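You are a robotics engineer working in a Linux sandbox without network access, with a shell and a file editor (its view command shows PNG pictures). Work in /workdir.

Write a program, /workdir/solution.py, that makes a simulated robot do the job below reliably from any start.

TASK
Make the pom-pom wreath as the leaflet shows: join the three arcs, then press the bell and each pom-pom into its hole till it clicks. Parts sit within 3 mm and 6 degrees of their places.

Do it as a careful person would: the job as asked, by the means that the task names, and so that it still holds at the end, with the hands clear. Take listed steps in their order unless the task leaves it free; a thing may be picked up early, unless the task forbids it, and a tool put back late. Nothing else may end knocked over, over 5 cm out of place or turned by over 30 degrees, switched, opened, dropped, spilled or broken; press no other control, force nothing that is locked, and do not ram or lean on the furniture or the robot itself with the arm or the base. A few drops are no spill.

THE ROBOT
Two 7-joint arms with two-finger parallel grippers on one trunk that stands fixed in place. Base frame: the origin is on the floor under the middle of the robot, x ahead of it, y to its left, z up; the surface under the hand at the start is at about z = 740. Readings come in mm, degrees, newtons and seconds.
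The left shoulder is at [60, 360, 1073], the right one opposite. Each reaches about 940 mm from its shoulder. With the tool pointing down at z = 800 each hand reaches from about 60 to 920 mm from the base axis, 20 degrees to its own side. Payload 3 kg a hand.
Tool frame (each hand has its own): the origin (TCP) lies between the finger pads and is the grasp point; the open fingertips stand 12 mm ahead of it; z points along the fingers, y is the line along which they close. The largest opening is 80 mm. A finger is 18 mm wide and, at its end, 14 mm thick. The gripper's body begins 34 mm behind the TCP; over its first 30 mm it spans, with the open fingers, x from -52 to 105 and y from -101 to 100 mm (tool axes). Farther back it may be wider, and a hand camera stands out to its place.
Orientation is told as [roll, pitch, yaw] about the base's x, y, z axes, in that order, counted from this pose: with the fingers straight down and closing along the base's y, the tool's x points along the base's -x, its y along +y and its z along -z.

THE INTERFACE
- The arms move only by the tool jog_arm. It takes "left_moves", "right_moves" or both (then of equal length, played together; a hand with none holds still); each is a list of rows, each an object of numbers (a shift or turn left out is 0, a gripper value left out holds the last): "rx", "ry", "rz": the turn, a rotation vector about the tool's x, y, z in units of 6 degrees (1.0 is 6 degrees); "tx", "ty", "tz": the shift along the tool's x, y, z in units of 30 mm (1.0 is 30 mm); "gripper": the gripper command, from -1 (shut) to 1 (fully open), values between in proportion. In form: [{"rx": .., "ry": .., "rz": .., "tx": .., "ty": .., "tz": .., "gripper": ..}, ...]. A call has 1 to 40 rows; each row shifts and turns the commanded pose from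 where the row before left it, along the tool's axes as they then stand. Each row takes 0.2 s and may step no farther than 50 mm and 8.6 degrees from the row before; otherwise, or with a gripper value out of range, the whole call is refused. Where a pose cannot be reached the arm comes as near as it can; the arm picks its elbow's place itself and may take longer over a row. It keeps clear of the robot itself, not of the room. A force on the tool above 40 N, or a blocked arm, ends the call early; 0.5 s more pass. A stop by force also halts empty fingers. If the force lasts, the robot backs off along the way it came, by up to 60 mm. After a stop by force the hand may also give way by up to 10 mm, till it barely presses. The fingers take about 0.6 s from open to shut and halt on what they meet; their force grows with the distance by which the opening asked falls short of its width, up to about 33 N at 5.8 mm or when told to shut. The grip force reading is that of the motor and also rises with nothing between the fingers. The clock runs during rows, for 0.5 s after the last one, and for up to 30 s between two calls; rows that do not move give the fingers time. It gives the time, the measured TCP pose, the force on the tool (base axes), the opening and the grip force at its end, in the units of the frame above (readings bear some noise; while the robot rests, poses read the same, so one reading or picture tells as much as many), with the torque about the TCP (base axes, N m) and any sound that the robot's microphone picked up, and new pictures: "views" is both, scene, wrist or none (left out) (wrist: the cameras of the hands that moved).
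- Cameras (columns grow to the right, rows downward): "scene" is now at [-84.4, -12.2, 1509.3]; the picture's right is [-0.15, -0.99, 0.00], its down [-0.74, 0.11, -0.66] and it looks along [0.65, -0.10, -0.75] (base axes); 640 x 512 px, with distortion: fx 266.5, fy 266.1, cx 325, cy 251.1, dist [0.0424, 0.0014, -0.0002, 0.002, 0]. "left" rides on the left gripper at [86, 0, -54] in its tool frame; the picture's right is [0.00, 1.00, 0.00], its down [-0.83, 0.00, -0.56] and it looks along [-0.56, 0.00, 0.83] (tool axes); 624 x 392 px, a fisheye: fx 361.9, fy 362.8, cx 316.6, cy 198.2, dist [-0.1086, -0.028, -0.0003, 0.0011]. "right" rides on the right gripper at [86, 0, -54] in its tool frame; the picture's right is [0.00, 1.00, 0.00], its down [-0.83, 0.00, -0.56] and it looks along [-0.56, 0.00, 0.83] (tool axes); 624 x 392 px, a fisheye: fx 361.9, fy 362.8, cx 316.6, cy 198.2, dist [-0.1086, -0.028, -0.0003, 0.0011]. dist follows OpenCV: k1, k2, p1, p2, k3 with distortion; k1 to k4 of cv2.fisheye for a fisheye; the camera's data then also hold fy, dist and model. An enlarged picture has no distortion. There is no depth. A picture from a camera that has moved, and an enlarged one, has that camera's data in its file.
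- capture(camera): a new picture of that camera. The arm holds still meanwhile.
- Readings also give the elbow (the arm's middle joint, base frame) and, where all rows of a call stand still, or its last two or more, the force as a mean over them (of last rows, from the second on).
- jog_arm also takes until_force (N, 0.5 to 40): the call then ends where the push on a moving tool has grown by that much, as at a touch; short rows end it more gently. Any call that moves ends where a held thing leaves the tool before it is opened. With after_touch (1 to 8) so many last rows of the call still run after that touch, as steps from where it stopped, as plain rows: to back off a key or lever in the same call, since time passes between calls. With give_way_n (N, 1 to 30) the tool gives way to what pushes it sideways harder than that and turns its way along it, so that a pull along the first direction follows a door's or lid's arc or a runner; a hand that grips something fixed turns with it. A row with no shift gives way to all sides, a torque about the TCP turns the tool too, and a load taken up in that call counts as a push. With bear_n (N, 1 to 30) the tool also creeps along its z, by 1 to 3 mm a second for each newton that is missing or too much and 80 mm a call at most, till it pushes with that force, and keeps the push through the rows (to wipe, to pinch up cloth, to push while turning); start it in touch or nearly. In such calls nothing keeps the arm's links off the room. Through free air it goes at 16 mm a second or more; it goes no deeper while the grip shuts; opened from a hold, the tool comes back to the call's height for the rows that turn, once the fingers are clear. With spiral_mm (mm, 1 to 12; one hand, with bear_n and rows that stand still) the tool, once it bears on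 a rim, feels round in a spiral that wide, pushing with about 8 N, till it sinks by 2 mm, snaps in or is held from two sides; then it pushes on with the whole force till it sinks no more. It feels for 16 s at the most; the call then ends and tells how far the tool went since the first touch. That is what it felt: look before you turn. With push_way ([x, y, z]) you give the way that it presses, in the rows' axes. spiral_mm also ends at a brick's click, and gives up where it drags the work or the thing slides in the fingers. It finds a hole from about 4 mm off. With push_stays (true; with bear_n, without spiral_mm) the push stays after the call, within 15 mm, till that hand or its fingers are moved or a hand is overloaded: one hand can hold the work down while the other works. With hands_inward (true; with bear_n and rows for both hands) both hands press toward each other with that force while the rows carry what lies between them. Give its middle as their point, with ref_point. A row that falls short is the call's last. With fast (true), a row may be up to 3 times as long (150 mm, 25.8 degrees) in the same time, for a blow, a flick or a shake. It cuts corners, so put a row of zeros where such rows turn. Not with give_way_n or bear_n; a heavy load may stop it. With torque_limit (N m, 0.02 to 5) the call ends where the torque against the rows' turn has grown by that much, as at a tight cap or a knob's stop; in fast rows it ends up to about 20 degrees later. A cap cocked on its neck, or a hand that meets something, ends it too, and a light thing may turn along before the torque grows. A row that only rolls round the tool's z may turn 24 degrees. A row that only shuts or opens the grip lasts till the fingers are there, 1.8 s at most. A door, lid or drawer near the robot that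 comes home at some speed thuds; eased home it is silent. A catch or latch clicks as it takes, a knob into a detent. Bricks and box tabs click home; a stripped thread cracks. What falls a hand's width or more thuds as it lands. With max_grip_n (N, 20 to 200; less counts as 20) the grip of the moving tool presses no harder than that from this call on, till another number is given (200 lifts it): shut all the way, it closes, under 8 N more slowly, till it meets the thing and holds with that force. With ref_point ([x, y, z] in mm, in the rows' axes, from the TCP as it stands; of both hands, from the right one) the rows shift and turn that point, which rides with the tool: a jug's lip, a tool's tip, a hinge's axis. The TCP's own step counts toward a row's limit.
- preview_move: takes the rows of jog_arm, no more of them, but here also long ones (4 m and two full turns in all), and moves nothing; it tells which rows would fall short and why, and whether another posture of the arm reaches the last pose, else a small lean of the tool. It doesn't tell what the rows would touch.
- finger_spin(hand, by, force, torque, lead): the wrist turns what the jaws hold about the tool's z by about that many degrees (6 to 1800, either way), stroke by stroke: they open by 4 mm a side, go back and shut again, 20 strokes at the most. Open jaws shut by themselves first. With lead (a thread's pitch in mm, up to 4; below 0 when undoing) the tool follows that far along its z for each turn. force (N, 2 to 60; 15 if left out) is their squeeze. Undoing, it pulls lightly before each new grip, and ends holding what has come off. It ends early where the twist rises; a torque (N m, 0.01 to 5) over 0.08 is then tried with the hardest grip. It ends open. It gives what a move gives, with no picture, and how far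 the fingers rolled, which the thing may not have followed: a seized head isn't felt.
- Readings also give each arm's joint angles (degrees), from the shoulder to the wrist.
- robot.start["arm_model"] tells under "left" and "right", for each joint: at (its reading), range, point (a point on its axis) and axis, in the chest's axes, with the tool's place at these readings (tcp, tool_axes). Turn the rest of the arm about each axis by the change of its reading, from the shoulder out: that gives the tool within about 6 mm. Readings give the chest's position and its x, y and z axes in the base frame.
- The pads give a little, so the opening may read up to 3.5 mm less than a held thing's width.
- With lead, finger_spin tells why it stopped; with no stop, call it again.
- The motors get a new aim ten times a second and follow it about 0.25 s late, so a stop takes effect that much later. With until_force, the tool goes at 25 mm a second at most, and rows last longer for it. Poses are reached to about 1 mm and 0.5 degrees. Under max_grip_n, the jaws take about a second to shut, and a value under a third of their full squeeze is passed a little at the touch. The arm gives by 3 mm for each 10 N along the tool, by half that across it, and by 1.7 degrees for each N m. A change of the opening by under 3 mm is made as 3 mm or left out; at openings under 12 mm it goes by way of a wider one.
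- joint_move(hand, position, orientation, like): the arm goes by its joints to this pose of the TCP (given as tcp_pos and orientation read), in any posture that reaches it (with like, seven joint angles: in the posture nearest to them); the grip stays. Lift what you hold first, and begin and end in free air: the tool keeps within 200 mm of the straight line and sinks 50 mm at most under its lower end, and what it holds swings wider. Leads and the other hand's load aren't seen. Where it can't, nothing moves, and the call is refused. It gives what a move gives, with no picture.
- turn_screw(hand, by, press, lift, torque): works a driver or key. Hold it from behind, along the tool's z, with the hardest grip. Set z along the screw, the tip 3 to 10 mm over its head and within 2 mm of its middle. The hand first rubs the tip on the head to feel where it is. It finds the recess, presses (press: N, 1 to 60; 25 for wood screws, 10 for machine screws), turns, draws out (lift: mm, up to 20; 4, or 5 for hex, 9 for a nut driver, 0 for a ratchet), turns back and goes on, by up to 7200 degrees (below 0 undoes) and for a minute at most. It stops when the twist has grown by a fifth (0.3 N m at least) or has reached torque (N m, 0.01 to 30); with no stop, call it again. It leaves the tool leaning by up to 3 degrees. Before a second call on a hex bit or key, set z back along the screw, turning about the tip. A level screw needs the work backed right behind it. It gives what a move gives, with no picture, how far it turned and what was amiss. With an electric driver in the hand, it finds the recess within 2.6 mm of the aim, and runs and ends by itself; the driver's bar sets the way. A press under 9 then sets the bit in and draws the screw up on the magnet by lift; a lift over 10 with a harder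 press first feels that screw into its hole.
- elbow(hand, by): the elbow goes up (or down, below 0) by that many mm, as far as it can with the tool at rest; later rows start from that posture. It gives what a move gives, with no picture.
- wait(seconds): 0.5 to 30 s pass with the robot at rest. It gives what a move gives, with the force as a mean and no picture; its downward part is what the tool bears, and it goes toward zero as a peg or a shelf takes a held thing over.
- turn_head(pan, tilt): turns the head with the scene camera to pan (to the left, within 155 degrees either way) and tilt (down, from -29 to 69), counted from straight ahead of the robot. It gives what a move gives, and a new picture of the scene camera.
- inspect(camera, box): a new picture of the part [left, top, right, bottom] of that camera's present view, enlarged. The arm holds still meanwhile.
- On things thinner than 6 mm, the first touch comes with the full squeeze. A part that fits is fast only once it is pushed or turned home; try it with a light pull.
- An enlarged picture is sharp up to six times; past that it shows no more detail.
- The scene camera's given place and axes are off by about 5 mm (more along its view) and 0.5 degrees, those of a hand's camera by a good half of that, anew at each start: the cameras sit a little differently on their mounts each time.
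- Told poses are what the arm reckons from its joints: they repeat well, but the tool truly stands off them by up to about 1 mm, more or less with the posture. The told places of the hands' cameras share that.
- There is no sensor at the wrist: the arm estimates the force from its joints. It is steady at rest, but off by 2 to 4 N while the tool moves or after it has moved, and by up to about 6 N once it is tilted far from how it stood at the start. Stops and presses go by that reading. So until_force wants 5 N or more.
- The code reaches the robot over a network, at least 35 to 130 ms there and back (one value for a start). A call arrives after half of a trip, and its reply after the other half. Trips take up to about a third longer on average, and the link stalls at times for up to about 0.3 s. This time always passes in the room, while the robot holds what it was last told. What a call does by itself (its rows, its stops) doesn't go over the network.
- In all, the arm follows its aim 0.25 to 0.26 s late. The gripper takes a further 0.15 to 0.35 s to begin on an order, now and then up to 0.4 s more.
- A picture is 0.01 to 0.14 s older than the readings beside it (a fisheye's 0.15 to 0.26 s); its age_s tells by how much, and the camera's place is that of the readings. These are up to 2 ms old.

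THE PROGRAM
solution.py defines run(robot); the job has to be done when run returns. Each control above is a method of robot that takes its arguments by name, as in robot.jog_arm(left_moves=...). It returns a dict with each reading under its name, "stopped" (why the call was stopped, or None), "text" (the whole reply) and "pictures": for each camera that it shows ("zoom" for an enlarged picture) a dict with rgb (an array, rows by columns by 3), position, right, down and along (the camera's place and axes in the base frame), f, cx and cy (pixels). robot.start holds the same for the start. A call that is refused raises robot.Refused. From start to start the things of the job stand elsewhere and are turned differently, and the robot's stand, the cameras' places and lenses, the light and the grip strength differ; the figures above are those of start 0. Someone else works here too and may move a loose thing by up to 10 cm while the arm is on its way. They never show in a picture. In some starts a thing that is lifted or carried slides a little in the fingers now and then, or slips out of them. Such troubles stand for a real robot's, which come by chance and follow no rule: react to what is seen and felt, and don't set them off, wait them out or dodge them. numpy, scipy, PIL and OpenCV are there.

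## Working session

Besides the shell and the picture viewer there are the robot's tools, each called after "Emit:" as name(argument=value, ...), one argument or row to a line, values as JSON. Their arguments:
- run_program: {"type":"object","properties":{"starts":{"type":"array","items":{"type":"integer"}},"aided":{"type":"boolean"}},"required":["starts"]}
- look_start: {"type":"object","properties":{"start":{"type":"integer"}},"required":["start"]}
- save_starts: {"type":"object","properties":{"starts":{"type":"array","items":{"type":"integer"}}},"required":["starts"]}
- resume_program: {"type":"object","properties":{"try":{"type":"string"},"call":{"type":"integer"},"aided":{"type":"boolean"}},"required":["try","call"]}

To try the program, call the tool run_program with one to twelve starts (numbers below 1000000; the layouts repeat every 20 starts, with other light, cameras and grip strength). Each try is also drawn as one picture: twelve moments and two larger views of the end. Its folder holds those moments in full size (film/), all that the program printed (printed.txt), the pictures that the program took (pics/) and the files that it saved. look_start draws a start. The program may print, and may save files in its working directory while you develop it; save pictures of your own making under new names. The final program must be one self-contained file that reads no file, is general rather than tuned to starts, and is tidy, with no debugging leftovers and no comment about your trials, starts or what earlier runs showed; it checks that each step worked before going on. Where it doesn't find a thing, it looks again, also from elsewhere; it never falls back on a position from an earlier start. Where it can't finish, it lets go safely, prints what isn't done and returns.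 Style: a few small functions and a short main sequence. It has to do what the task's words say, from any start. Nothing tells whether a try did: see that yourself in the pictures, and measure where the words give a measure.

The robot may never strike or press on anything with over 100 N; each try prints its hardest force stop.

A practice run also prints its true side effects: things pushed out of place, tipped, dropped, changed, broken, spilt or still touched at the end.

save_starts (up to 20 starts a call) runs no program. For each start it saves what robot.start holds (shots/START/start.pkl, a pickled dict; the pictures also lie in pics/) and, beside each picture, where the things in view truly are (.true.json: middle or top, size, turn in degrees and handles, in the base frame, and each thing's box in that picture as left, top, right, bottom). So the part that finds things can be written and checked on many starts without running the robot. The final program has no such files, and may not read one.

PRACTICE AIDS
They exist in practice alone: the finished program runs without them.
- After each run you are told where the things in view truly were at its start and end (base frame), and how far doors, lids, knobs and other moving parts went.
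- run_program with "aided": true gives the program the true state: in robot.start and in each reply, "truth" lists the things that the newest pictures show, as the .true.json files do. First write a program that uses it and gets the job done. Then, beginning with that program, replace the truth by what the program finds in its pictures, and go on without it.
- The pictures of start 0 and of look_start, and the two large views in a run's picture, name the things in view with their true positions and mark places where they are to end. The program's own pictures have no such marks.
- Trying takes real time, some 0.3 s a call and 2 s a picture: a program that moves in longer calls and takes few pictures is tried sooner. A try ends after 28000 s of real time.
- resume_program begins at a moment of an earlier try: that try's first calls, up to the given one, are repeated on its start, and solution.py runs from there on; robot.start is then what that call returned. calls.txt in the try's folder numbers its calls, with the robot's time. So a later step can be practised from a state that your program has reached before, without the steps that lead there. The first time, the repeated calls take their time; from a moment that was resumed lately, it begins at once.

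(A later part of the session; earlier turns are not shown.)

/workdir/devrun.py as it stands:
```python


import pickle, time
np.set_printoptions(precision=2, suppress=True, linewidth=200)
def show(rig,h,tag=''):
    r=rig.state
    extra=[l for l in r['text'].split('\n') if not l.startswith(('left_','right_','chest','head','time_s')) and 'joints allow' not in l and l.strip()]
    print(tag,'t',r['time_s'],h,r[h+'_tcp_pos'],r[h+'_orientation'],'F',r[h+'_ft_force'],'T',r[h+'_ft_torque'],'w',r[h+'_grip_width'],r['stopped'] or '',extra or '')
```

View /workdir/v/a.png

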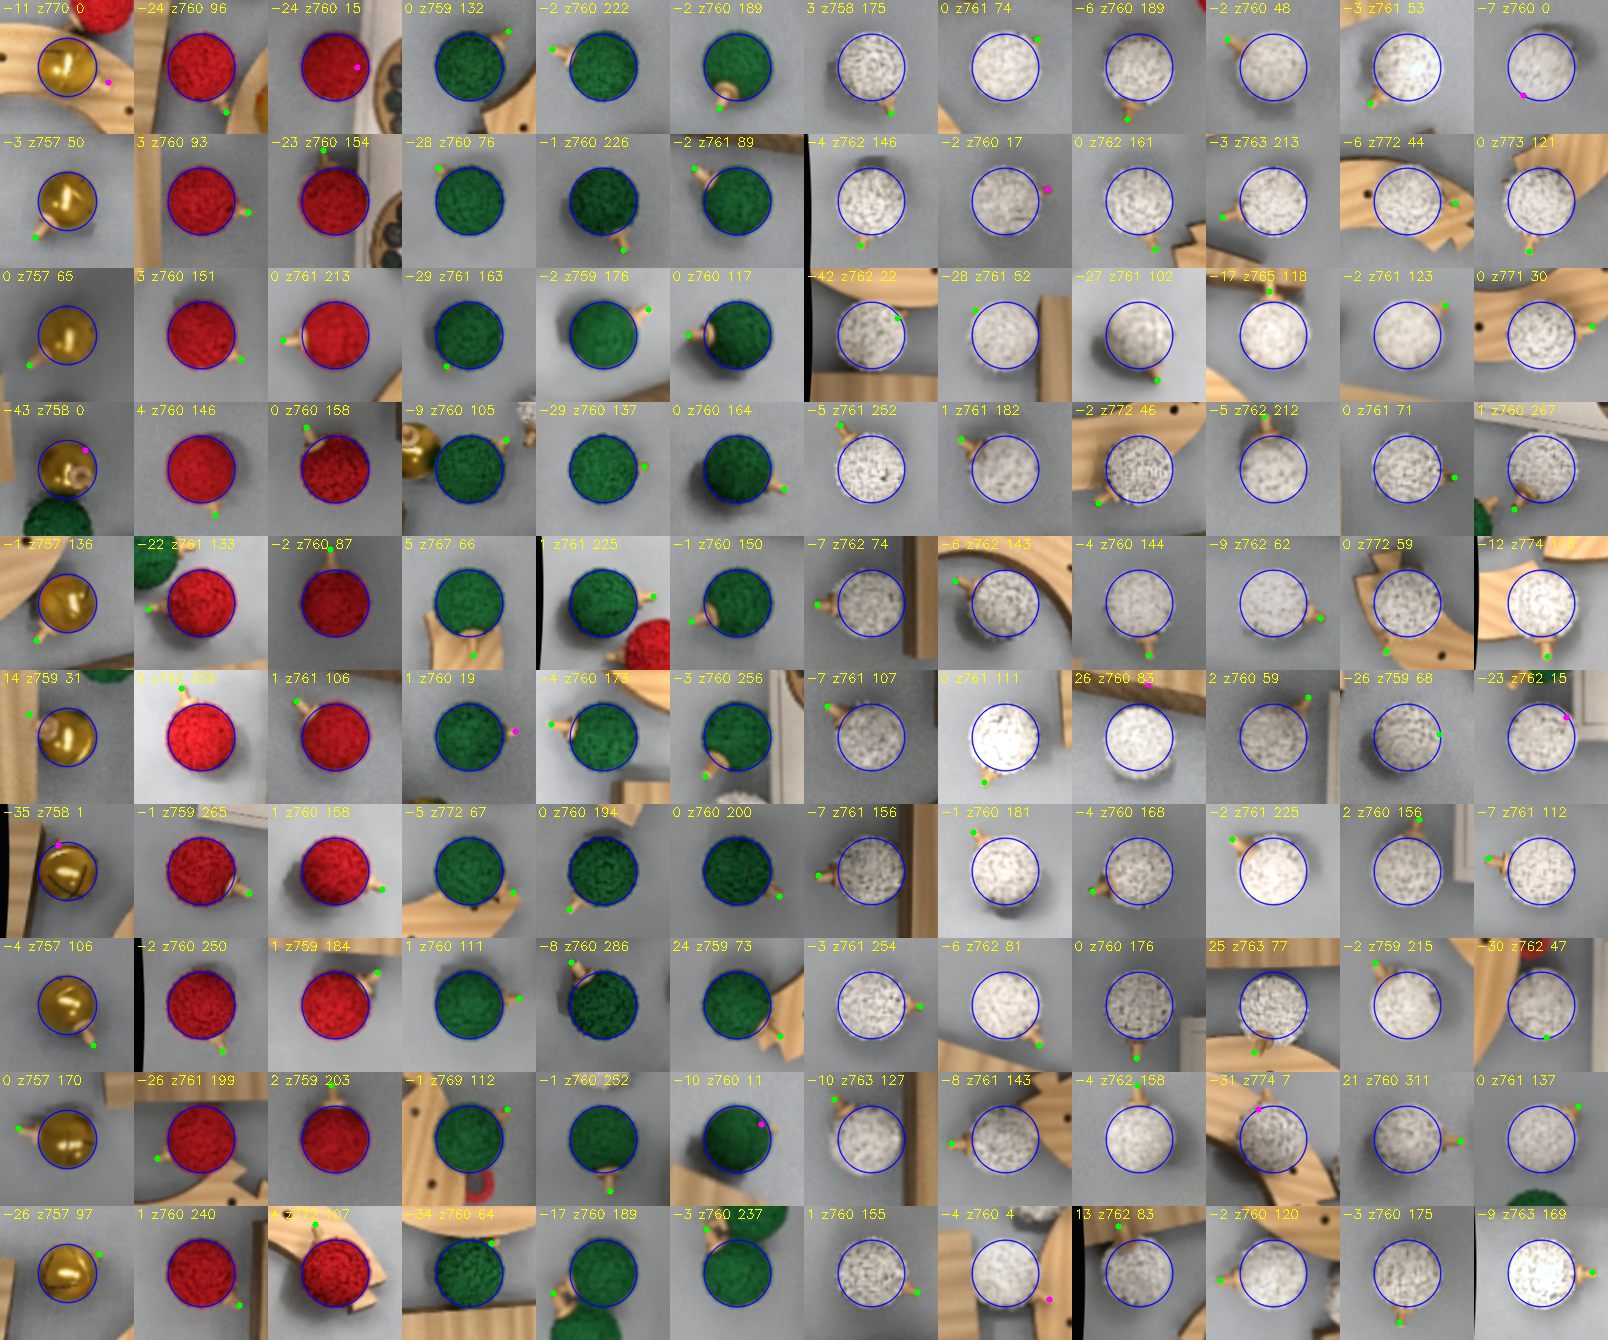

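```bash
cd /workdir && cat build.sh && cat s1_base.py
```

```text
#!/bin/sh
# build.sh [experiment.py]
if [ -n "$1" ]; then cat $(ls s[1-6]_*.py) devrun.py $1 > solution.py; else cat s[1-7]_*.py > solution.py; fi
python3 -m py_compile solution.py && wc -l solution.py
"""Make the pom-pom wreath: join the three arcs, then press in the bell and the pom-poms.

The hand cameras survey the table and are calibrated on the drilled holes. A bell or pom-pom
lies on its side, so one hand pinches its peg and the other takes the ball along the peg's
axis and presses it home. Lengths are in mm and angles in degrees, in the base frame.
"""
from dataclasses import dataclass, field, replace
from itertools import islice, product

import cv2
import numpy as np
from scipy import ndimage
from scipy.cluster.hierarchy import fclusterdata
from scipy.optimize import least_squares, minimize
from scipy.spatial.distance import cdist
from scipy.spatial.transform import Rotation

# The kit. An arc's own frame has its origin in the ring's middle and its x axis through the
# arc's middle; the tab is at +60 degrees and the socket at -60.
TABLE, ARC_TOP, BLOCK_TOP = 740.0, 752.0, 762.0
INNER, HOLE_CIRCLE, OUTER = 66.0, 88.0, 110.0
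ARC_HOLES = (45, 15, -15, -45)
LOOP_ANGLE, LOOP_AT, LOOP_RADIUS = -15, 119.0, 11.0
BLOCK_SIZE = (185.0, 120.0)
RADIUS = {"bell": 17.5, "red": 20.0, "green": 20.0, "white": 20.0}
COLLAR, PEG = 2.0, 12.0  # how far their ends stand out from the ball
# The leaflet's steps 4 to 7; the holes are counted round the ring from the one at the loop.
LEAFLET = (("bell", (0,)), ("red", (4, 8)), ("green", (2, 6, 10)), ("white", (1, 3, 5, 7, 9, 11)))

HANDS = ("left", "right")
SIDE = {"left": 1, "right": -1}
OTHER = {"left": "right", "right": "left"}
X, Y, UP = np.eye(3)


class Setback(Exception):
    """A step did not work; it may be tried again."""


# ---------------------------------------------------------------- geometry

def unit(vector):
    return vector / np.linalg.norm(vector, axis=-1, keepdims=True)


def heading(angle):
    """The level unit vector(s) at that angle from the x axis."""
    angle = np.radians(angle)
    return np.stack([np.cos(angle), np.sin(angle), np.zeros_like(angle)], -1)


def bearing(vector):
    return np.degrees(np.arctan2(vector[..., 1], vector[..., 0]))


def wrapped(angle):
    return (angle + 180) % 360 - 180


def level_distance(a, b):
    return np.linalg.norm((a - b)[..., :2], axis=-1)


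def at_height(point, z):
    return np.array([point[0], point[1], z], float)


def turn(vector):
    """The rotation matrix of a rotation vector in degrees."""
    return Rotation.from_rotvec(vector, degrees=True).as_matrix()


def tool_axes(yaw, pitch=0.0, roll=0.0):
    """Axes (columns) of a tool that points down; a positive pitch raises its camera."""
    return turn(UP * yaw) @ np.diag([-1.0, 1.0, -1.0]) @ turn(Y * pitch) @ turn(X * roll)


@dataclass
class Pose:
    at: np.ndarray
    axes: np.ndarray

    def shifted(self, shift):
        return Pose(self.at + shift, self.axes)

    def backed(self, distance):
        return self.shifted(-distance * self.axes[:, 2])

    def to_base(self, points):
        return self.at + points @ self.axes.T

    def to_tool(self, points):
        return (points - self.at) @ self.axes

    def inverse(self):
        return Pose(self.to_tool(np.zeros(3)), self.axes.T)

    def __matmul__(self, other):
        return Pose(self.to_base(other.at), self.axes @ other.axes)


@dataclass(eq=False)
class Ball:
    """The bell or a pom-pom; peg is the way its peg points, once that has been seen."""
    kind: str
    at: np.ndarray
    peg: np.ndarray = None
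    peg_is_sure: bool = False
    evidence: np.ndarray = 0.0

    @property
    def radius(self):
        return RADIUS[self.kind]

    def outline(self, margin=0):
        return self.at + (self.radius + margin) * heading(np.arange(0, 360, 20))

    def spheres(self):
        """Middles and radii of spheres that cover the ball and its peg."""
        along = () if self.peg is None else (self.radius + 2, self.radius + 8)
        return [(self.at, self.radius)] + [(self.at + self.peg * a, 5.0) for a in along]


@dataclass(eq=False)
class Arc:
    """One arc, or several that are joined on at the first one's tab."""
    centre: np.ndarray
    angle: float
    count: int = 1
    has_loop: bool = False

    def point(self, angle, radius=HOLE_CIRCLE):
        return self.centre + np.asarray(radius)[..., None] * heading(self.angle + np.asarray(angle))

    def holes(self):
        return self.point([a + 120 * i for i in range(self.count) for a in ARC_HOLES])

    def hole(self, k):
        return self.point(LOOP_ANGLE + 30 * k)

    def outline(self):
        end = 120 * self.count - 60
        sweep = np.linspace(-60, end, 24 * self.count)
        parts = [self.point(sweep, OUTER), self.point(sweep[::-1], INNER)]
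        if self.count < 3:
            parts.insert(1, self.point([end, end + 7, end + 8, end], [95, 99, 79, 81]))
            parts.append(self.point([-60, -52, -53, -60], [81, 79, 99, 95]))
        return np.vstack(parts)

    def loop(self, radius=LOOP_RADIUS):
        return self.point(LOOP_ANGLE, LOOP_AT) + radius * heading(np.arange(0, 360, 30))


# ---------------------------------------------------------------- pictures

@dataclass
class Camera:
    """What is learnt of a hand camera: how it sits off its told place, and the table's colour."""
    shift: np.ndarray = field(default_factory=lambda: np.zeros(3))
    twist: np.ndarray = field(default_factory=lambda: np.zeros(3))
    grey: np.ndarray = field(default_factory=lambda: np.ones(3))


class View:
    """A hand camera's picture, with the fingers that stand in it masked out."""

    def __init__(self, picture, camera, fingers=()):
        self.picture, self.camera = picture, camera
        self.told_axes = unit(np.array([picture[k] for k in ("right", "down", "along")], float))
        self.clear = np.ones(picture["rgb"].shape[:2], np.uint8)
        for corners in fingers:
            cv2.fillConvexPoly(self.clear, cv2.convexHull(self.project(corners).astype(np.int32)), 0)

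    @property
    def at(self):
        return self.picture["position"] + self.camera.shift @ self.told_axes

    @property
    def axes(self):
        return turn(self.camera.twist).T @ self.told_axes

    def project(self, points):
        p = self.picture
        x, y, z = np.moveaxis((points - self.at) @ self.axes.T, -1, 0)
        off = np.hypot(x, y) + 1e-9
        angle = np.minimum(np.arctan2(off, z), 1.3)
        if p.get("model") == "fisheye":
            scale = angle * np.polyval([*p["dist"][::-1], 1], angle ** 2) / off
        else:
            scale = np.tan(angle) / off
        return np.stack([p["f"] * x * scale + p["cx"], p.get("fy", p["f"]) * y * scale + p["cy"]], -1)

    def sample(self, points):
        """The white-balanced colours at a grid of points, and which of the points are in view."""
        pixels = self.project(points).astype(np.float32)
        rgb = cv2.remap(self.picture["rgb"], pixels, None, cv2.INTER_LINEAR).astype(np.float32)
        seen = cv2.remap(self.clear, pixels, None, cv2.INTER_NEAREST) > 0
        seen &= unit(points - self.at) @ self.axes[2] > np.cos(np.radians(58))
        return (rgb + 3) / self.camera.grey.astype(np.float32), seen


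def grid(middle, half, step, across=X, along=Y):
    ticks = np.arange(-half, half + step / 2, step)
    return middle + ticks[:, None, None] * across + ticks[None, :, None] * along


def disc(radius):
    ticks = np.arange(-int(radius), int(radius) + 1)
    return (np.hypot(ticks[:, None], ticks) <= radius).astype(np.uint8)


def ramp(values, low, high):
    return np.clip((values - low) / (high - low), 0, 1)


def tints(rgb):
    """How much redder than blue, and than green, each colour is."""
    logs = np.log(rgb)
    return logs[..., 0] - logs[..., 2], logs[..., 0] - logs[..., 1]


def appearance(rgb, seen):
    """Four layers: the two tints, the log brightness, and fine texture (a lone edge has little)."""
    logs = np.log(rgb.mean(-1) + 10)
    fine = cv2.GaussianBlur(logs, (0, 0), 0.8) - cv2.GaussianBlur(logs, (0, 0), 2)
    spread = np.clip(cv2.GaussianBlur(abs(fine), (0, 0), 1.5) * 4000, 0, 255).astype(np.uint8)
    smooth = cv2.GaussianBlur(rgb, (0, 0), 0.8)
    bright = np.log(smooth[..., 1] / np.median(rgb[seen, 1]))
    return np.array([*tints(smooth), bright, cv2.medianBlur(spread, 7) / 4000], np.float32)


def is_wood(warm, red):
    return (warm > 0.27) & (red > 0.1 * warm) & (red < 0.75 * warm)


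def ball_masks(layers, step):
    """Where the appearance layers look like each kind of ball."""
    warm, red, bright, rough = layers
    levels = np.clip(128 + 100 * bright, 0, 255).astype(np.uint8)
    glare = levels > cv2.medianBlur(levels, 2 * int(50 / step) + 1) + 18.0
    pale = (warm < 0.27) & (abs(red) < 0.12) & (bright > -0.2)
    return {"bell": (warm > 0.85) & (red < 0.7) & (bright > -0.9),
            "red": (red > 1.0) & (rough > 0.008),
            "green": (red < -0.5) & (rough > 0.008),
            "white": pale & (rough > 0.008) & ((warm > 0.02) | glare)}


def dark_spots(rgb, seen, step):
    """Grid places (fractional indices) of the drilled holes in a picture of the wood's plane."""
    bright = cv2.GaussianBlur(rgb[..., 0], (0, 0), 0.3 / step)
    dark = 1 - bright / cv2.morphologyEx(bright, cv2.MORPH_CLOSE, disc(5.5 / step))
    wood = is_wood(*tints(rgb)) & seen
    _, _, stats, middles = cv2.connectedComponentsWithStats(((dark > 0.25) & seen).astype(np.uint8))
    rim = heading(np.arange(0, 360, 20))[:, :2] * 5.5 / step
    reach = int(5 / step)
    ticks = np.arange(-reach, reach + 1)
    spots = []
    for (_, _, *sides, area), middle in zip(stats, middles[:, ::-1]):
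        if not (14 <= area * step ** 2 <= 55 and 4 <= min(sides) * step and max(sides) * step <= 9.5):
            continue
        if ndimage.map_coordinates(wood, (middle + rim).T, order=0).mean() < 0.9:
            continue
        i, j = np.rint(middle).astype(int)
        weight = ramp(dark[i - reach:i + reach + 1, j - reach:j + reach + 1], 0.15, 0.35)
        if weight.shape == (len(ticks), len(ticks)):
            weight = weight * disc(reach)
            spots.append([i + weight.sum(1) @ ticks / weight.sum(), j + weight.sum(0) @ ticks / weight.sum()])
    return np.reshape(spots, (-1, 2))


def find_holes(view, plane):
    """The holes that a view shows, as points of a plane grid."""
    across, along = plane[1, 0] - plane[0, 0], plane[0, 1] - plane[0, 0]
    spots = dark_spots(*view.sample(plane), np.linalg.norm(across))
    return plane[0, 0] + spots @ np.array([across, along])
```

```bash
cd /workdir && cat s2_survey.py
```

```text
# ---------------------------------------------------------------- the survey of the table

MAP_CORNER, MAP_SHAPE, CELL = np.array([160.0, -780.0, 0.0]), (450, 780), 2.0


def table_plane(z, step=CELL):
    rows, columns = (np.arange(n * CELL / step) * step for n in MAP_SHAPE)
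    return MAP_CORNER + UP * z + rows[:, None, None] * X + columns[None, :, None] * Y


def to_cells(points):
    return (points - MAP_CORNER)[..., :2] / CELL


def paint(canvas, outline, value=1):
    corners = np.rint(to_cells(outline)[:, ::-1] * 16).astype(np.int32)
    return cv2.fillPoly(canvas, [corners], value, shift=4)


def learn_greys(views):
    """The table fills most of the survey: its colour is each camera's white balance."""
    plane = table_plane(TABLE, 8.0)
    for camera in {id(view.camera): view.camera for view in views}.values():
        samples = [view.sample(plane) for view in views if view.camera is camera]
        colours = np.vstack([rgb[seen] for rgb, seen in samples])
        grey = np.exp(np.median(np.log(colours / colours[:, 1:2]), axis=0))
        camera.grey = camera.grey * grey


def calibrate(views):
    """Find how the hand cameras sit on their mounts, from holes that show in several views."""
    cameras = list({id(view.camera): view.camera for view in views}.values())
    found = [find_holes(view, table_plane((ARC_TOP + BLOCK_TOP) / 2, 1.0)) for view in views]
    points = np.vstack(found)
    if len(points) < 30:
        raise Setback("too few holes show to calibrate the cameras")
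    in_view = np.repeat(np.arange(len(views)), [len(holes) for holes in found])
    groups = fclusterdata(points[:, :2], 14, "distance")
    shared = np.bincount(groups)[groups] > 1
    points, in_view = points[shared], in_view[shared]
    hole = np.unique(groups[shared], return_inverse=True)[1]
    of_camera = np.array([view.camera is cameras[1] for view in views], int)[in_view]
    told_axes = np.array([view.told_axes for view in views])[in_view]
    told_at = np.array([view.picture["position"] for view in views])[in_view]
    rays = np.array([views[v].axes @ (p - views[v].at) for v, p in zip(in_view, points)])

    def misfit(values, height_slack):
        shifts, twists, sways, holes = np.split(values.reshape(-1, 3), [2, 4, 4 + len(views)])
        ways = Rotation.from_rotvec(twists[of_camera], degrees=True).apply(rays)
        ways = np.einsum("nji,nj->ni", told_axes, ways)
        gaps = holes[hole] - told_at - sways[in_view] - np.einsum("nji,nj->ni", told_axes, shifts[of_camera])
        misses = gaps[:, :2] - ways[:, :2] * gaps[:, 2:] / ways[:, 2:]
        heights = np.minimum(abs(holes[:, 2] - ARC_TOP), abs(holes[:, 2] - BLOCK_TOP))
        return np.concatenate([misses.ravel() / 0.2, shifts.ravel() / 4, twists.ravel() / 0.3,
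                               sways.ravel() / 0.5, heights / height_slack])

    means = [points[hole == i].mean(0) for i in range(hole.max() + 1)]
    values = np.concatenate([np.zeros(3 * (4 + len(views))), np.ravel(means)])
    for height_slack in (30, 0.5):
        values = least_squares(misfit, values, loss="soft_l1", args=(height_slack,), max_nfev=40).x
    for i, camera in enumerate(cameras):
        camera.shift, camera.twist = values.reshape(-1, 3)[[i, 2 + i]]


def fuse(views, z, tint_limit):
    """The views' mean appearance on a level plane, against the table's; and where it was seen."""
    plane = table_plane(z, CELL / 2)
    total, weights = np.zeros((4,) + MAP_SHAPE), np.zeros(MAP_SHAPE)
    for view in views:
        rgb, seen = view.sample(plane)
        layers = appearance(rgb, seen)[:, ::2, ::2]
        layers[:2] = np.clip(layers[:2], -tint_limit, tint_limit)
        nearness = (view.at[2] - z) / np.linalg.norm(plane[::2, ::2] - view.at, axis=-1)
        weight = cv2.erode(seen[::2, ::2].astype(np.uint8), disc(4)) * nearness ** 4
        total += weight * layers
        weights += weight
    mean = total / (weights + 1e-9)
    mean[:3] -= np.median(mean[:3, (weights > 0.3) & (mean[3] < 0.006)], axis=1)[:, None, None]
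    return mean, weights > 0.01


def match(mask, kernel):
    return cv2.filter2D(mask.astype(np.float32), -1, kernel.astype(np.float32), borderType=cv2.BORDER_CONSTANT)


def spot_balls(layers):
    """The round patches of each kind, each with a score of up to 1."""
    for kind, mask in ball_masks(layers, CELL).items():
        core = disc((RADIUS[kind] - 4) / CELL)
        rim = disc(33 / CELL) - np.pad(disc(27 / CELL), 3)
        score = cv2.GaussianBlur(match(mask, core / core.sum()) - match(mask, rim / rim.sum()), (0, 0), 1.5)
        for cell in np.argwhere((score > 0.55) & (score == cv2.dilate(score, disc(28 / CELL)))):
            yield score[tuple(cell)], Ball(kind, at_height(MAP_CORNER[:2] + CELL * cell, 760))


def opened(mask, radius):
    return cv2.morphologyEx(mask.astype(np.uint8), cv2.MORPH_OPEN, disc(radius / CELL)) > 0


def closed(mask, radius):
    return cv2.morphologyEx(mask.astype(np.uint8), cv2.MORPH_CLOSE, disc(radius / CELL)) > 0


def depth_in(mask):
    return CELL * cv2.distanceTransform(mask.astype(np.uint8), cv2.DIST_L2, 5)


def grown(mask, margin):
    return cv2.dilate(mask.astype(np.uint8), disc(margin / CELL)) > 0


def footprint(outlines, shape=MAP_SHAPE):
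    canvas = np.zeros(shape, np.uint8)
    for outline in outlines:
        paint(canvas, outline)
    return canvas > 0


def fit_shapes(wood, hidden, outline_of, angles, least):
    """Places and angles at which a shape covers wood and has little wood round it, best first."""
    reach = int(135 / CELL)
    middle = MAP_CORNER + CELL * reach * (X + Y)
    best, best_angle = np.zeros(MAP_SHAPE), np.zeros(MAP_SHAPE)
    for angle in angles:
        inside = footprint([outline_of(middle, angle)], (2 * reach + 1,) * 2)
        border = grown(inside, 12) & ~grown(inside, 4)
        score = match(np.where(hidden, 0.8, wood), inside / inside.sum())
        score -= match(wood & ~hidden, border / border.sum())
        best_angle[score > best] = angle
        best = np.maximum(best, score)
    taken = np.zeros(MAP_SHAPE, bool)
    peaks = np.argwhere((best > least) & (best == cv2.dilate(best, disc(3))))
    for cell in sorted(map(tuple, peaks), key=lambda cell: -best[cell]):
        place = at_height(MAP_CORNER[:2] + CELL * np.array(cell), ARC_TOP)
        inside = footprint([outline_of(place, best_angle[cell])])
        if taken[inside].mean() < 0.25:
            taken |= inside
            yield place, best_angle[cell]


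def block_outline(middle, angle):
    corners = np.array([[1, 1], [1, -1], [-1, -1], [-1, 1]]) * BLOCK_SIZE / 2
    return middle + corners @ heading([angle, angle + 90])


def spot_arcs(wood, red, hidden, count):
    """Arcs, or runs of that many joined arcs, best first; a closed ring is turned by its loop."""
    def redness(arc):
        return ndimage.map_coordinates(red & ~hidden, to_cells(arc.loop(8)).T, order=0).mean()

    angles = range(0, 360, 2)
    fits = fit_shapes(wood, hidden, lambda centre, angle: Arc(centre, angle, count).outline(),
                      angles if count < 3 else [0], 0.62)
    for centre, angle in fits:
        arc = max((Arc(centre, a, count) for a in ([angle] if count < 3 else angles)), key=redness)
        arc.has_loop = bool(redness(arc) > 0.2)
        yield arc


def foreign_heights(foreign, paper):
    """A guess at what else stands on the table: it rises steeply inward, a leaflet from its foot."""
    rows = np.arange(MAP_SHAPE[0])[:, None]
    behind_foot = CELL * (rows - np.maximum.accumulate(np.where(paper, 0, rows)))
    return TABLE + np.minimum(2 * np.maximum(depth_in(foreign), behind_foot) + 10 * foreign, 275)


@dataclass
class Scene:
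    """What is known of the table. The ring is the hanger arc with what is joined to it so far."""
    fixed: np.ndarray = None
    blocks: list = field(default_factory=list)
    arcs: list = field(default_factory=list)
    balls: list = field(default_factory=list)
    ring: Arc = None
    filled: dict = field(default_factory=dict)

    def all_arcs(self):
        return self.arcs + [self.ring] * (self.ring is not None)

    def seated(self):
        return [Ball(kind, self.ring.hole(k) + UP * (RADIUS[kind] + 1), -UP) for k, kind in self.filled.items()]

    def still_loose(self, kind):
        return len(dict(LEAFLET)[kind]) - list(self.filled.values()).count(kind)

    def likely(self, kind):
        return [ball for ball in self.balls if ball.kind == kind][:self.still_loose(kind)]

    def wood_heights(self, without=()):
        heights = np.full(MAP_SHAPE, TABLE)
        for arc in self.all_arcs():
            if arc not in without:
                heights[footprint([arc.outline()] + [arc.loop()] * arc.has_loop)] = ARC_TOP
        heights[footprint(self.blocks)] = BLOCK_TOP
        return heights

    def heights(self, without=()):
        heights = np.maximum(self.fixed, self.wood_heights(without))
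        for ball in self.balls + self.seated():
            if ball not in without:
                for centre, radius in ball.spheres():
                    raise_dome(heights, centre, radius)
        return heights


def raise_dome(heights, centre, radius):
    cells = np.argwhere(disc(radius / CELL + 1)) - int(radius / CELL + 1) + np.rint(to_cells(centre)).astype(int)
    cells = np.clip(cells, 0, np.array(MAP_SHAPE) - 1)
    rise = radius ** 2 - (CELL * np.linalg.norm(cells - to_cells(centre), axis=1)) ** 2
    np.maximum.at(heights, tuple(cells[rise > 0].T), centre[2] + np.sqrt(rise[rise > 0]))


def height_at(heights, points):
    cells = np.clip(np.rint(to_cells(points)).astype(int), 0, np.array(MAP_SHAPE) - 1)
    return heights[cells[..., 0], cells[..., 1]]


def map_wood(scene, high, low, hidden):
    blocks = fit_shapes(closed(is_wood(*high[:2]), 4), hidden, block_outline, range(0, 180, 2), 0.74)
    scene.blocks = [block_outline(*fit) for fit in islice(blocks, 2)]
    red = low[1] > 0.35
    wood = closed(is_wood(*low[:2]) & ~red, 4) & ~footprint(scene.blocks)
    joined = scene.ring.count if scene.ring and scene.ring.count > 1 else 0
    scene.ring = next(spot_arcs(wood, red, hidden, joined), scene.ring) if joined else None
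    if scene.ring:
        scene.ring.has_loop = True
        wood &= ~grown(footprint([scene.ring.outline()]), 2)
    scene.arcs = list(islice(spot_arcs(wood, red, hidden, 1), 3 - joined))


def map_balls(scene, patches, busy):
    """Keep the likeliest patches; those on a leaflet or another kit are unlikely."""
    under = scene.wood_heights()
    depth = depth_in(opened(closed(busy & ~grown(under > TABLE, 16), 10), 40))
    doubt = 0.15 * (depth > 0) + depth / 100
    ranked = sorted(((score - height_at(doubt, ball.at), ball) for score, ball in patches), key=lambda pair: -pair[0])
    balls = [ball for score, ball in ranked if score > 0.52 and abs(ball.at[1]) < 700
             and all(level_distance(ball.at, other.at) > 22 for other in scene.seated())]
    scene.balls = [ball for kind in RADIUS
                   for ball in [ball for ball in balls if ball.kind == kind][:scene.still_loose(kind) + 2]]
    for ball in scene.balls:
        ball.at[2] = height_at(under, ball.at) + ball.radius


def map_table(views, scene):
    """Fill the scene anew from a survey; only the record of what has been assembled is kept."""
    high, _ = fuse(views, BLOCK_TOP, 3.0)
    low, seen = fuse(views, (TABLE + ARC_TOP) / 2, 0.5)
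    warm, red, bright, rough = low
    busy = (abs(warm) > 0.09) | (abs(red) > 0.07) | (bright < -0.6) | ~seen
    patches = list(spot_balls(high))
    map_wood(scene, high, low, footprint(ball.outline(2) for score, ball in patches if score > 0.7))
    map_balls(scene, patches, busy | (rough > 0.01) | (bright > 0.45))
    known = (scene.wood_heights() > TABLE) | footprint(ball.outline(2) for ball in scene.balls + scene.seated())
    bulky = opened(busy & ~known, 25)
    paper = opened(closed(bulky & (warm < 0.3) & (bright > -0.5), 10), 14)
    paper = ndimage.binary_fill_holes(closed(paper, 40))
    scene.fixed = foreign_heights(bulky | opened(busy & ~grown(known, 14), 8), paper)
```

```bash
cd /workdir && cat s3_close.py && cat s4_rig.py && cat devrun.py && cat exp_survey.py
```

```text
# ---------------------------------------------------------------- close looks

ARC_FRAME_HOLES = HOLE_CIRCLE * heading(np.array([a + 120 * i for i in range(3) for a in ARC_HOLES]))


def frame_of(arc):
    return Pose(arc.centre, turn(UP * arc.angle))


def fit_frame(view, frame, count, reach=12.0, tilt_slack=0.3, height_slack=1.0):
    """Refine the frame of an arc, or of joined ones, by its holes; also gives which of them show."""
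    holes = ARC_FRAME_HOLES[:4 * count]
    middle = frame.to_base(holes.mean(0))
    found = find_holes(view, grid(middle, 130, 0.4, frame.axes[:, 0], frame.axes[:, 1]))
    gaps = np.linalg.norm(frame.to_base(holes)[:, None] - found, axis=-1)
    shown = np.flatnonzero((gaps < reach).any(1))
    if not len(shown):
        return frame, shown
    rays = unit(found[gaps[shown].argmin(1)] - view.at)
    pivot = frame.to_base(holes[shown].mean(0))

    def moved(values):
        spin = turn(values[3:])
        return Pose(pivot + values[:3] + spin @ (frame.at - pivot), spin @ frame.axes)

    def misfit(values):
        misses = np.cross(moved(values).to_base(holes[shown]) - view.at, rays)
        return np.concatenate([misses.ravel() / 0.15, values / [5, 5, height_slack, tilt_slack, tilt_slack, 3]])

    fit = least_squares(misfit, np.zeros(6), loss="soft_l1")
    misses = np.linalg.norm(fit.fun[:-6].reshape(-1, 3), axis=1) * 0.15
    return moved(fit.x), shown[misses < 1.2]


def facing(view, middle, half, step):
    """A grid round a point that stands square to the line of sight, and the grid's axes."""
    ray = unit(middle - view.at)
    across = unit(np.cross(view.axes[1], ray))
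    axes = np.array([across, np.cross(ray, across), ray])
    return grid(middle, half, step, *axes[:2]), axes


def patch(view, middle, half):
    """The appearance round a point at one pixel a millimetre, what is in view, and the axes."""
    plane, axes = facing(view, middle, half, 0.5)
    rgb, seen = view.sample(plane)
    seen = seen[::2, ::2]
    if seen.mean() < 0.2:
        return np.zeros((4,) + seen.shape, np.float32), seen, axes
    return appearance(cv2.GaussianBlur(rgb, (0, 0), 0.7)[::2, ::2], seen), seen, axes


def peak_of(score):
    """Where a smooth score peaks, between the pixels, counted from the middle."""
    near = score > score.max() - 0.3 * (score.max() - np.median(score))
    labels = ndimage.label(near)[0]
    weight = (score - score[near].min() + 1e-6) * (labels == labels.flat[score.argmax()])
    return np.array(ndimage.center_of_mass(weight ** 2)) - len(score) // 2


def sight_ball(view, ball, reach):
    """The point, at the ball's distance, at which a view shows a ball of its kind; or None."""
    layers, seen, axes = patch(view, ball.at, reach + 32)
    mask = ball_masks(layers, 1.0)[ball.kind] & seen
    core, rim = disc(ball.radius - 3), disc(30) - np.pad(disc(25), 5)
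    shown = match(seen, core / core.sum())
    score = match(mask, core / core.sum()) / (shown + 0.01) - match(mask, rim) / (match(seen, rim) + 1)
    score = (score * (shown > 0.6))[32:-32, 32:-32]
    if score.max() < 0.5:
        return None
    middle = ball.at + peak_of(score) @ axes[:2]
    layers, seen, axes = patch(view, middle, 32)
    return middle + peak_of(outline_contrast(layers, seen, ball.radius)[27:-27, 27:-27]) @ axes[:2]


def outline_contrast(layers, seen, radius):
    """For each middle, how clearly a circle of that radius parts two different appearances."""
    ticks = np.arange(-26, 27)
    off, sector = np.hypot(ticks[:, None], ticks), np.arctan2(ticks[:, None], ticks) // (np.pi / 8)
    step = (off - radius) * np.exp(-(off - radius) ** 2 / 4)
    features = np.dstack([layers[0] / 0.05, layers[1] / 0.05, layers[2] / 0.25, layers[3] / 0.015])
    contrast = np.zeros(seen.shape)
    for i in range(-8, 8):
        inner, outer = (np.maximum(sign * step, 0) * (sector == i) for sign in (-1, 1))
        jump = np.linalg.norm(match(features, inner / inner.sum() - outer / outer.sum()), axis=-1)
        contrast += np.log1p(jump) * (match(~seen, inner + outer) < 0.1)
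    return contrast


def nearest_to_rays(origins, points, weights, height):
    """The point nearest to the lines of sight, drawn lightly to a likely height."""
    across = [w * (np.eye(3) - np.outer(ray, ray)) for ray, w in zip(unit(points - origins), weights)]
    matrix = np.vstack(across + [0.4 * UP])
    wanted = np.concatenate([a @ origin for a, origin in zip(across, origins)] + [[0.4 * height]])
    return np.linalg.lstsq(matrix, wanted, rcond=None)[0]


def spread_ways(count=1100):
    """Directions spread evenly over the sphere, but for those a resting peg cannot take."""
    rise = 1 - (2 * np.arange(count) + 1) / count
    ways = heading(np.arange(count) * 137.508) * np.sqrt(1 - rise ** 2)[:, None] + rise[:, None] * UP
    return ways[rise > -0.75]


PEG_WAYS = spread_ways()


def peg_evidence(view, ball, wood):
    """How much of the wood colour round a ball a peg would explain, for each of the ways."""
    layers, seen, axes = patch(view, ball.at, 36)
    plane, _ = facing(view, ball.at, 36, 1.0)
    distance = np.linalg.norm(ball.at - view.at)
    off = np.linalg.norm(plane - ball.at, axis=-1)
    behind = np.zeros(seen.shape, bool)
    for z in (TABLE + 1, ARC_TOP - 5, ARC_TOP, BLOCK_TOP):
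        reach = (z - view.at[2]) / np.minimum(plane[..., 2:] - view.at[2], -1)
        behind |= height_at(wood, view.at + reach * (plane - view.at)) >= z
    masks = ball_masks(layers, 1.0)
    evidence = np.where(is_wood(*layers[:2]), ~behind | (off < ball.radius - 1), -0.7) * seen
    evidence[(masks["red"] | masks["green"] | masks["bell"]) & (off > ball.radius + 2)] = 0
    if ball.kind == "bell":
        evidence[(off < ball.radius + 1.5) & (layers[0] > 0.27)] = 0
        evidence[(off < ball.radius) & (layers[0] > 1.0)] = -0.7
    pixels = ((plane - ball.at) @ axes[:2].T)[(evidence != 0) & (off < 37)].astype(np.float32)
    surface = -np.sqrt(np.maximum(ball.radius ** 2 - (pixels ** 2).sum(1), 0))
    surface[surface == 0] = 99
    covered = np.zeros((len(PEG_WAYS), len(pixels)), bool)
    for out, radius in ((-3.0, 6.8), (3.5, 2.9), (6.5, 2.9), (9.5, 2.9)):
        middles = (PEG_WAYS * (ball.radius + out) @ axes.T).astype(np.float32)
        scale = distance / (distance + middles[:, 2:])
        inside = radius ** 2 - cdist(middles[:, :2] * scale, pixels, "sqeuclidean") / scale ** 2
        covered |= (inside > 0) & (middles[:, 2:] - np.sqrt(abs(inside)) < surface)
    return covered @ evidence[(evidence != 0) & (off < 37)]


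def settle_peg(ball):
    """The peg's likeliest way from all evidence so far; it is sure if no other way comes close."""
    best = ball.evidence.max()
    likely = ball.evidence > best - max(0.15 * best, 6)
    near = likely & (PEG_WAYS @ PEG_WAYS[ball.evidence.argmax()] > np.cos(np.radians(16)))
    ball.peg = unit((ball.evidence[near] - ball.evidence[likely].min() + 1) @ PEG_WAYS[near])
    ball.peg_is_sure = bool(best > 20 and near.sum() >= 0.9 * likely.sum())


def study_ball(ball, views, scene):
    """Refine a ball's place and find its peg, from the survey's nearest views."""
    views = [view for view in views if view.sample(grid(ball.at, 30, 15))[1].all()]
    views = sorted(views, key=lambda view: np.linalg.norm(view.at - ball.at))[:4]
    sighted = [(view, point) for view in views if (point := sight_ball(view, ball, 14)) is not None]
    if not sighted:
        return
    origins, points = np.array([(view.at, point) for view, point in sighted]).swapaxes(0, 1)
    wood = scene.wood_heights()
    weights = (330 / np.linalg.norm(points - origins, axis=1)) ** 2
    ball.at = nearest_to_rays(origins, points, weights, ball.at[2])
    wood = cv2.dilate(wood, disc(2))
    ball.evidence = sum(w * peg_evidence(view, replace(ball, at=view.at + unit(point - view.at) * np.linalg.norm(ball.at - view.at)), wood)
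                        for (view, point), w in zip(sighted, weights))
    settle_peg(ball)


# ---------------------------------------------------------------- the robot

ROW_SHIFT, ROW_TURN, MOST_ROWS = 48.0, 8.2, 40


def shoulder(hand):
    return np.array([60.0, 360.0 * SIDE[hand], 1073.0])


def lean_and_yaw(hand, pose):
    """The tool's lean as a rotation vector, its yaw, and the yaw at which the wrist is mid-range."""
    along = pose.axes[:, 2]
    axis = np.cross(along, UP)
    lean = axis / (np.linalg.norm(axis) + 1e-9) * np.degrees(np.arccos(np.clip(-along[2], -1, 1)))
    easiest = bearing(pose.at - shoulder(hand)) - 45 * SIDE[hand]
    yaw = bearing(-(turn(lean).T @ pose.axes)[:, 0])
    return lean, easiest + wrapped(yaw - easiest), easiest


def poses_between(hand, start, end, step=ROW_SHIFT):
    """Poses one row apart on a straight line; the yaw goes the way round that the wrist can."""
    (lean, yaw, _), (last_lean, last_yaw, _) = lean_and_yaw(hand, start), lean_and_yaw(hand, end)
    swing = np.linalg.norm(last_lean - lean)
    angle = np.hypot(abs(last_yaw - yaw) + 0.4 * swing, swing)
    count = int(np.ceil(max(np.linalg.norm(end.at - start.at) / step, angle / ROW_TURN, 1)))
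    return [Pose(start.at + share * (end.at - start.at),
                 turn(lean + share * (last_lean - lean)) @ tool_axes(yaw + share * (last_yaw - yaw)))
            for share in np.arange(1, count + 1) / count]


def row_between(start, end):
    spin = Rotation.from_matrix(start.axes.T @ end.axes).as_rotvec(degrees=True)
    return dict(zip(("tx", "ty", "tz", "rx", "ry", "rz"), map(float, [*start.to_tool(end.at) / 30, *spin / 6])))


def finger_corners(pose, opening):
    """The corners of boxes round the pad and the shank of each finger."""
    boxes = (((-2, 17), (-6, 15)), ((-2, 30), (-36, 0)))
    return [pose.to_base(np.array([[x, side * (opening / 2 + y), z] for x, y, z in product((-12, 12), *box)]))
            for side in (1, -1) for box in boxes]


class Rig:
    """Moves the hands, works the grips and takes pictures."""

    def __init__(self, robot):
        self.robot, self.state = robot, robot.start
        self.aim = {hand: self.pose(hand) for hand in HANDS}
        self.cameras = {hand: Camera() for hand in HANDS}

    def pose(self, hand):
        angles = Rotation.from_euler("xyz", self.state[hand + "_orientation"], degrees=True)
        return Pose(np.array(self.state[hand + "_tcp_pos"], float), angles.as_matrix() @ tool_axes(0))

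    def opening(self, hand):
        return self.state[hand + "_grip_width"]

    def push(self, hand):
        return self.state[hand + "_ft_force"][2]

    def jog(self, rows, **options):
        self.state = self.robot.jog_arm(**{hand + "_moves": moves for hand, moves in rows.items()}, **options)
        if self.state["stopped"]:
            self.aim.update({hand: self.pose(hand) for hand in rows})
        return not self.state["stopped"]

    def try_move(self, paths, opening=None, rest=0, step=ROW_SHIFT, **options):
        """Take each hand through its poses; tells whether they got there without a stop."""
        rows = {}
        for hand, path in paths.items():
            poses = [self.aim[hand]]
            for goal in path:
                poses += poses_between(hand, poses[-1], goal, step)
            rows[hand] = [row_between(*pair) for pair in zip(poses, poses[1:])]
            self.aim[hand] = poses[-1]
        for hand, width in (opening or {}).items():
            rows[hand][0]["gripper"] = width / 40 - 1
        count = max(map(len, rows.values())) + rest
        rows = {hand: moves + [{}] * (count - len(moves)) for hand, moves in rows.items()}
        return all(self.jog({hand: moves[first:first + MOST_ROWS] for hand, moves in rows.items()}, **options)
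                   for first in range(0, count, MOST_ROWS))

    def move(self, paths, **options):
        if not self.try_move(paths, **options):
            raise Setback(f"the arm was stopped: {self.state['stopped']}")
        for hand in paths:
            if np.linalg.norm(self.pose(hand).at - self.aim[hand].at) > 20:
                self.aim[hand] = self.pose(hand)
                raise Setback(f"the {hand} hand fell short")

    def grip(self, hand, opening):
        """Open or shut the fingers; gives the opening that they came to."""
        self.jog({hand: [{"gripper": opening / 40 - 1}]})
        return self.opening(hand)

    def look(self, *hands):
        """Let hands come to rest in free air and take a picture from each."""
        self.jog({hand: [{}] * 2 for hand in hands}, views="wrist")
        self.aim.update({hand: self.pose(hand) for hand in hands})
        return [View(self.state["pictures"][hand], self.cameras[hand],
                     finger_corners(self.pose(hand), self.opening(hand))) for hand in hands]


import pickle, time
np.set_printoptions(precision=2, suppress=True, linewidth=200)
def show(rig,h,tag=''):
    r=rig.state
    extra=[l for l in r['text'].split('\n') if not l.startswith(('left_','right_','chest','head','time_s')) and 'joints allow' not in l and l.strip()]
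    print(tag,'t',r['time_s'],h,r[h+'_tcp_pos'],r[h+'_orientation'],'F',r[h+'_ft_force'],'T',r[h+'_ft_torque'],'w',r[h+'_grip_width'],r['stopped'] or '',extra or '')
SURVEY = ((450, 420, 0, 15), (700, 420, 0, 8), (700, 110, 0, 8), (450, 110, 0, 15), (560, 170, -90, 15), (560, 200, -180, 0))
def survey_pose(hand, x, y, yaw, pitch):
    return Pose(np.array([x, y * SIDE[hand], 1040.0]), tool_axes(yaw * SIDE[hand], pitch))
def survey(rig):
    views=[]
    for i in range(6):
        order={'left':SURVEY[i],'right':SURVEY[3-i if i<4 else i]}
        rig.move({h:[survey_pose(h,*order[h])] for h in HANDS},opening={h:0 for h in HANDS})
        views+=rig.look(*HANDS)
    return views
def arc_grip(frame,sense):
    # camera on the socket side for sense=+1
    ang=bearing(frame.axes[:,0])
    return Pose(at_height(frame.to_base(X*88),754),tool_axes(ang+90*sense))
def run(robot):
    rig=Rig(robot); V=survey(rig); learn_greys(V); calibrate(V); sc=Scene(); map_table(V,sc)
    print([(c.shift,c.twist,c.grey) for c in rig.cameras.values()])
    print(sc.arcs)
    rig.move({'left':[Pose(np.array([450,380,1000.]),tool_axes(-45))],'right':[Pose(np.array([450,-380,1000.]),tool_axes(45))]},rest=3)
    pickle.dump(({h:(c.shift,c.twist,c.grey) for h,c in rig.cameras.items()},[(a.centre,a.angle,a.has_loop) for a in sc.arcs]),open('state.pkl','wb'))
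```

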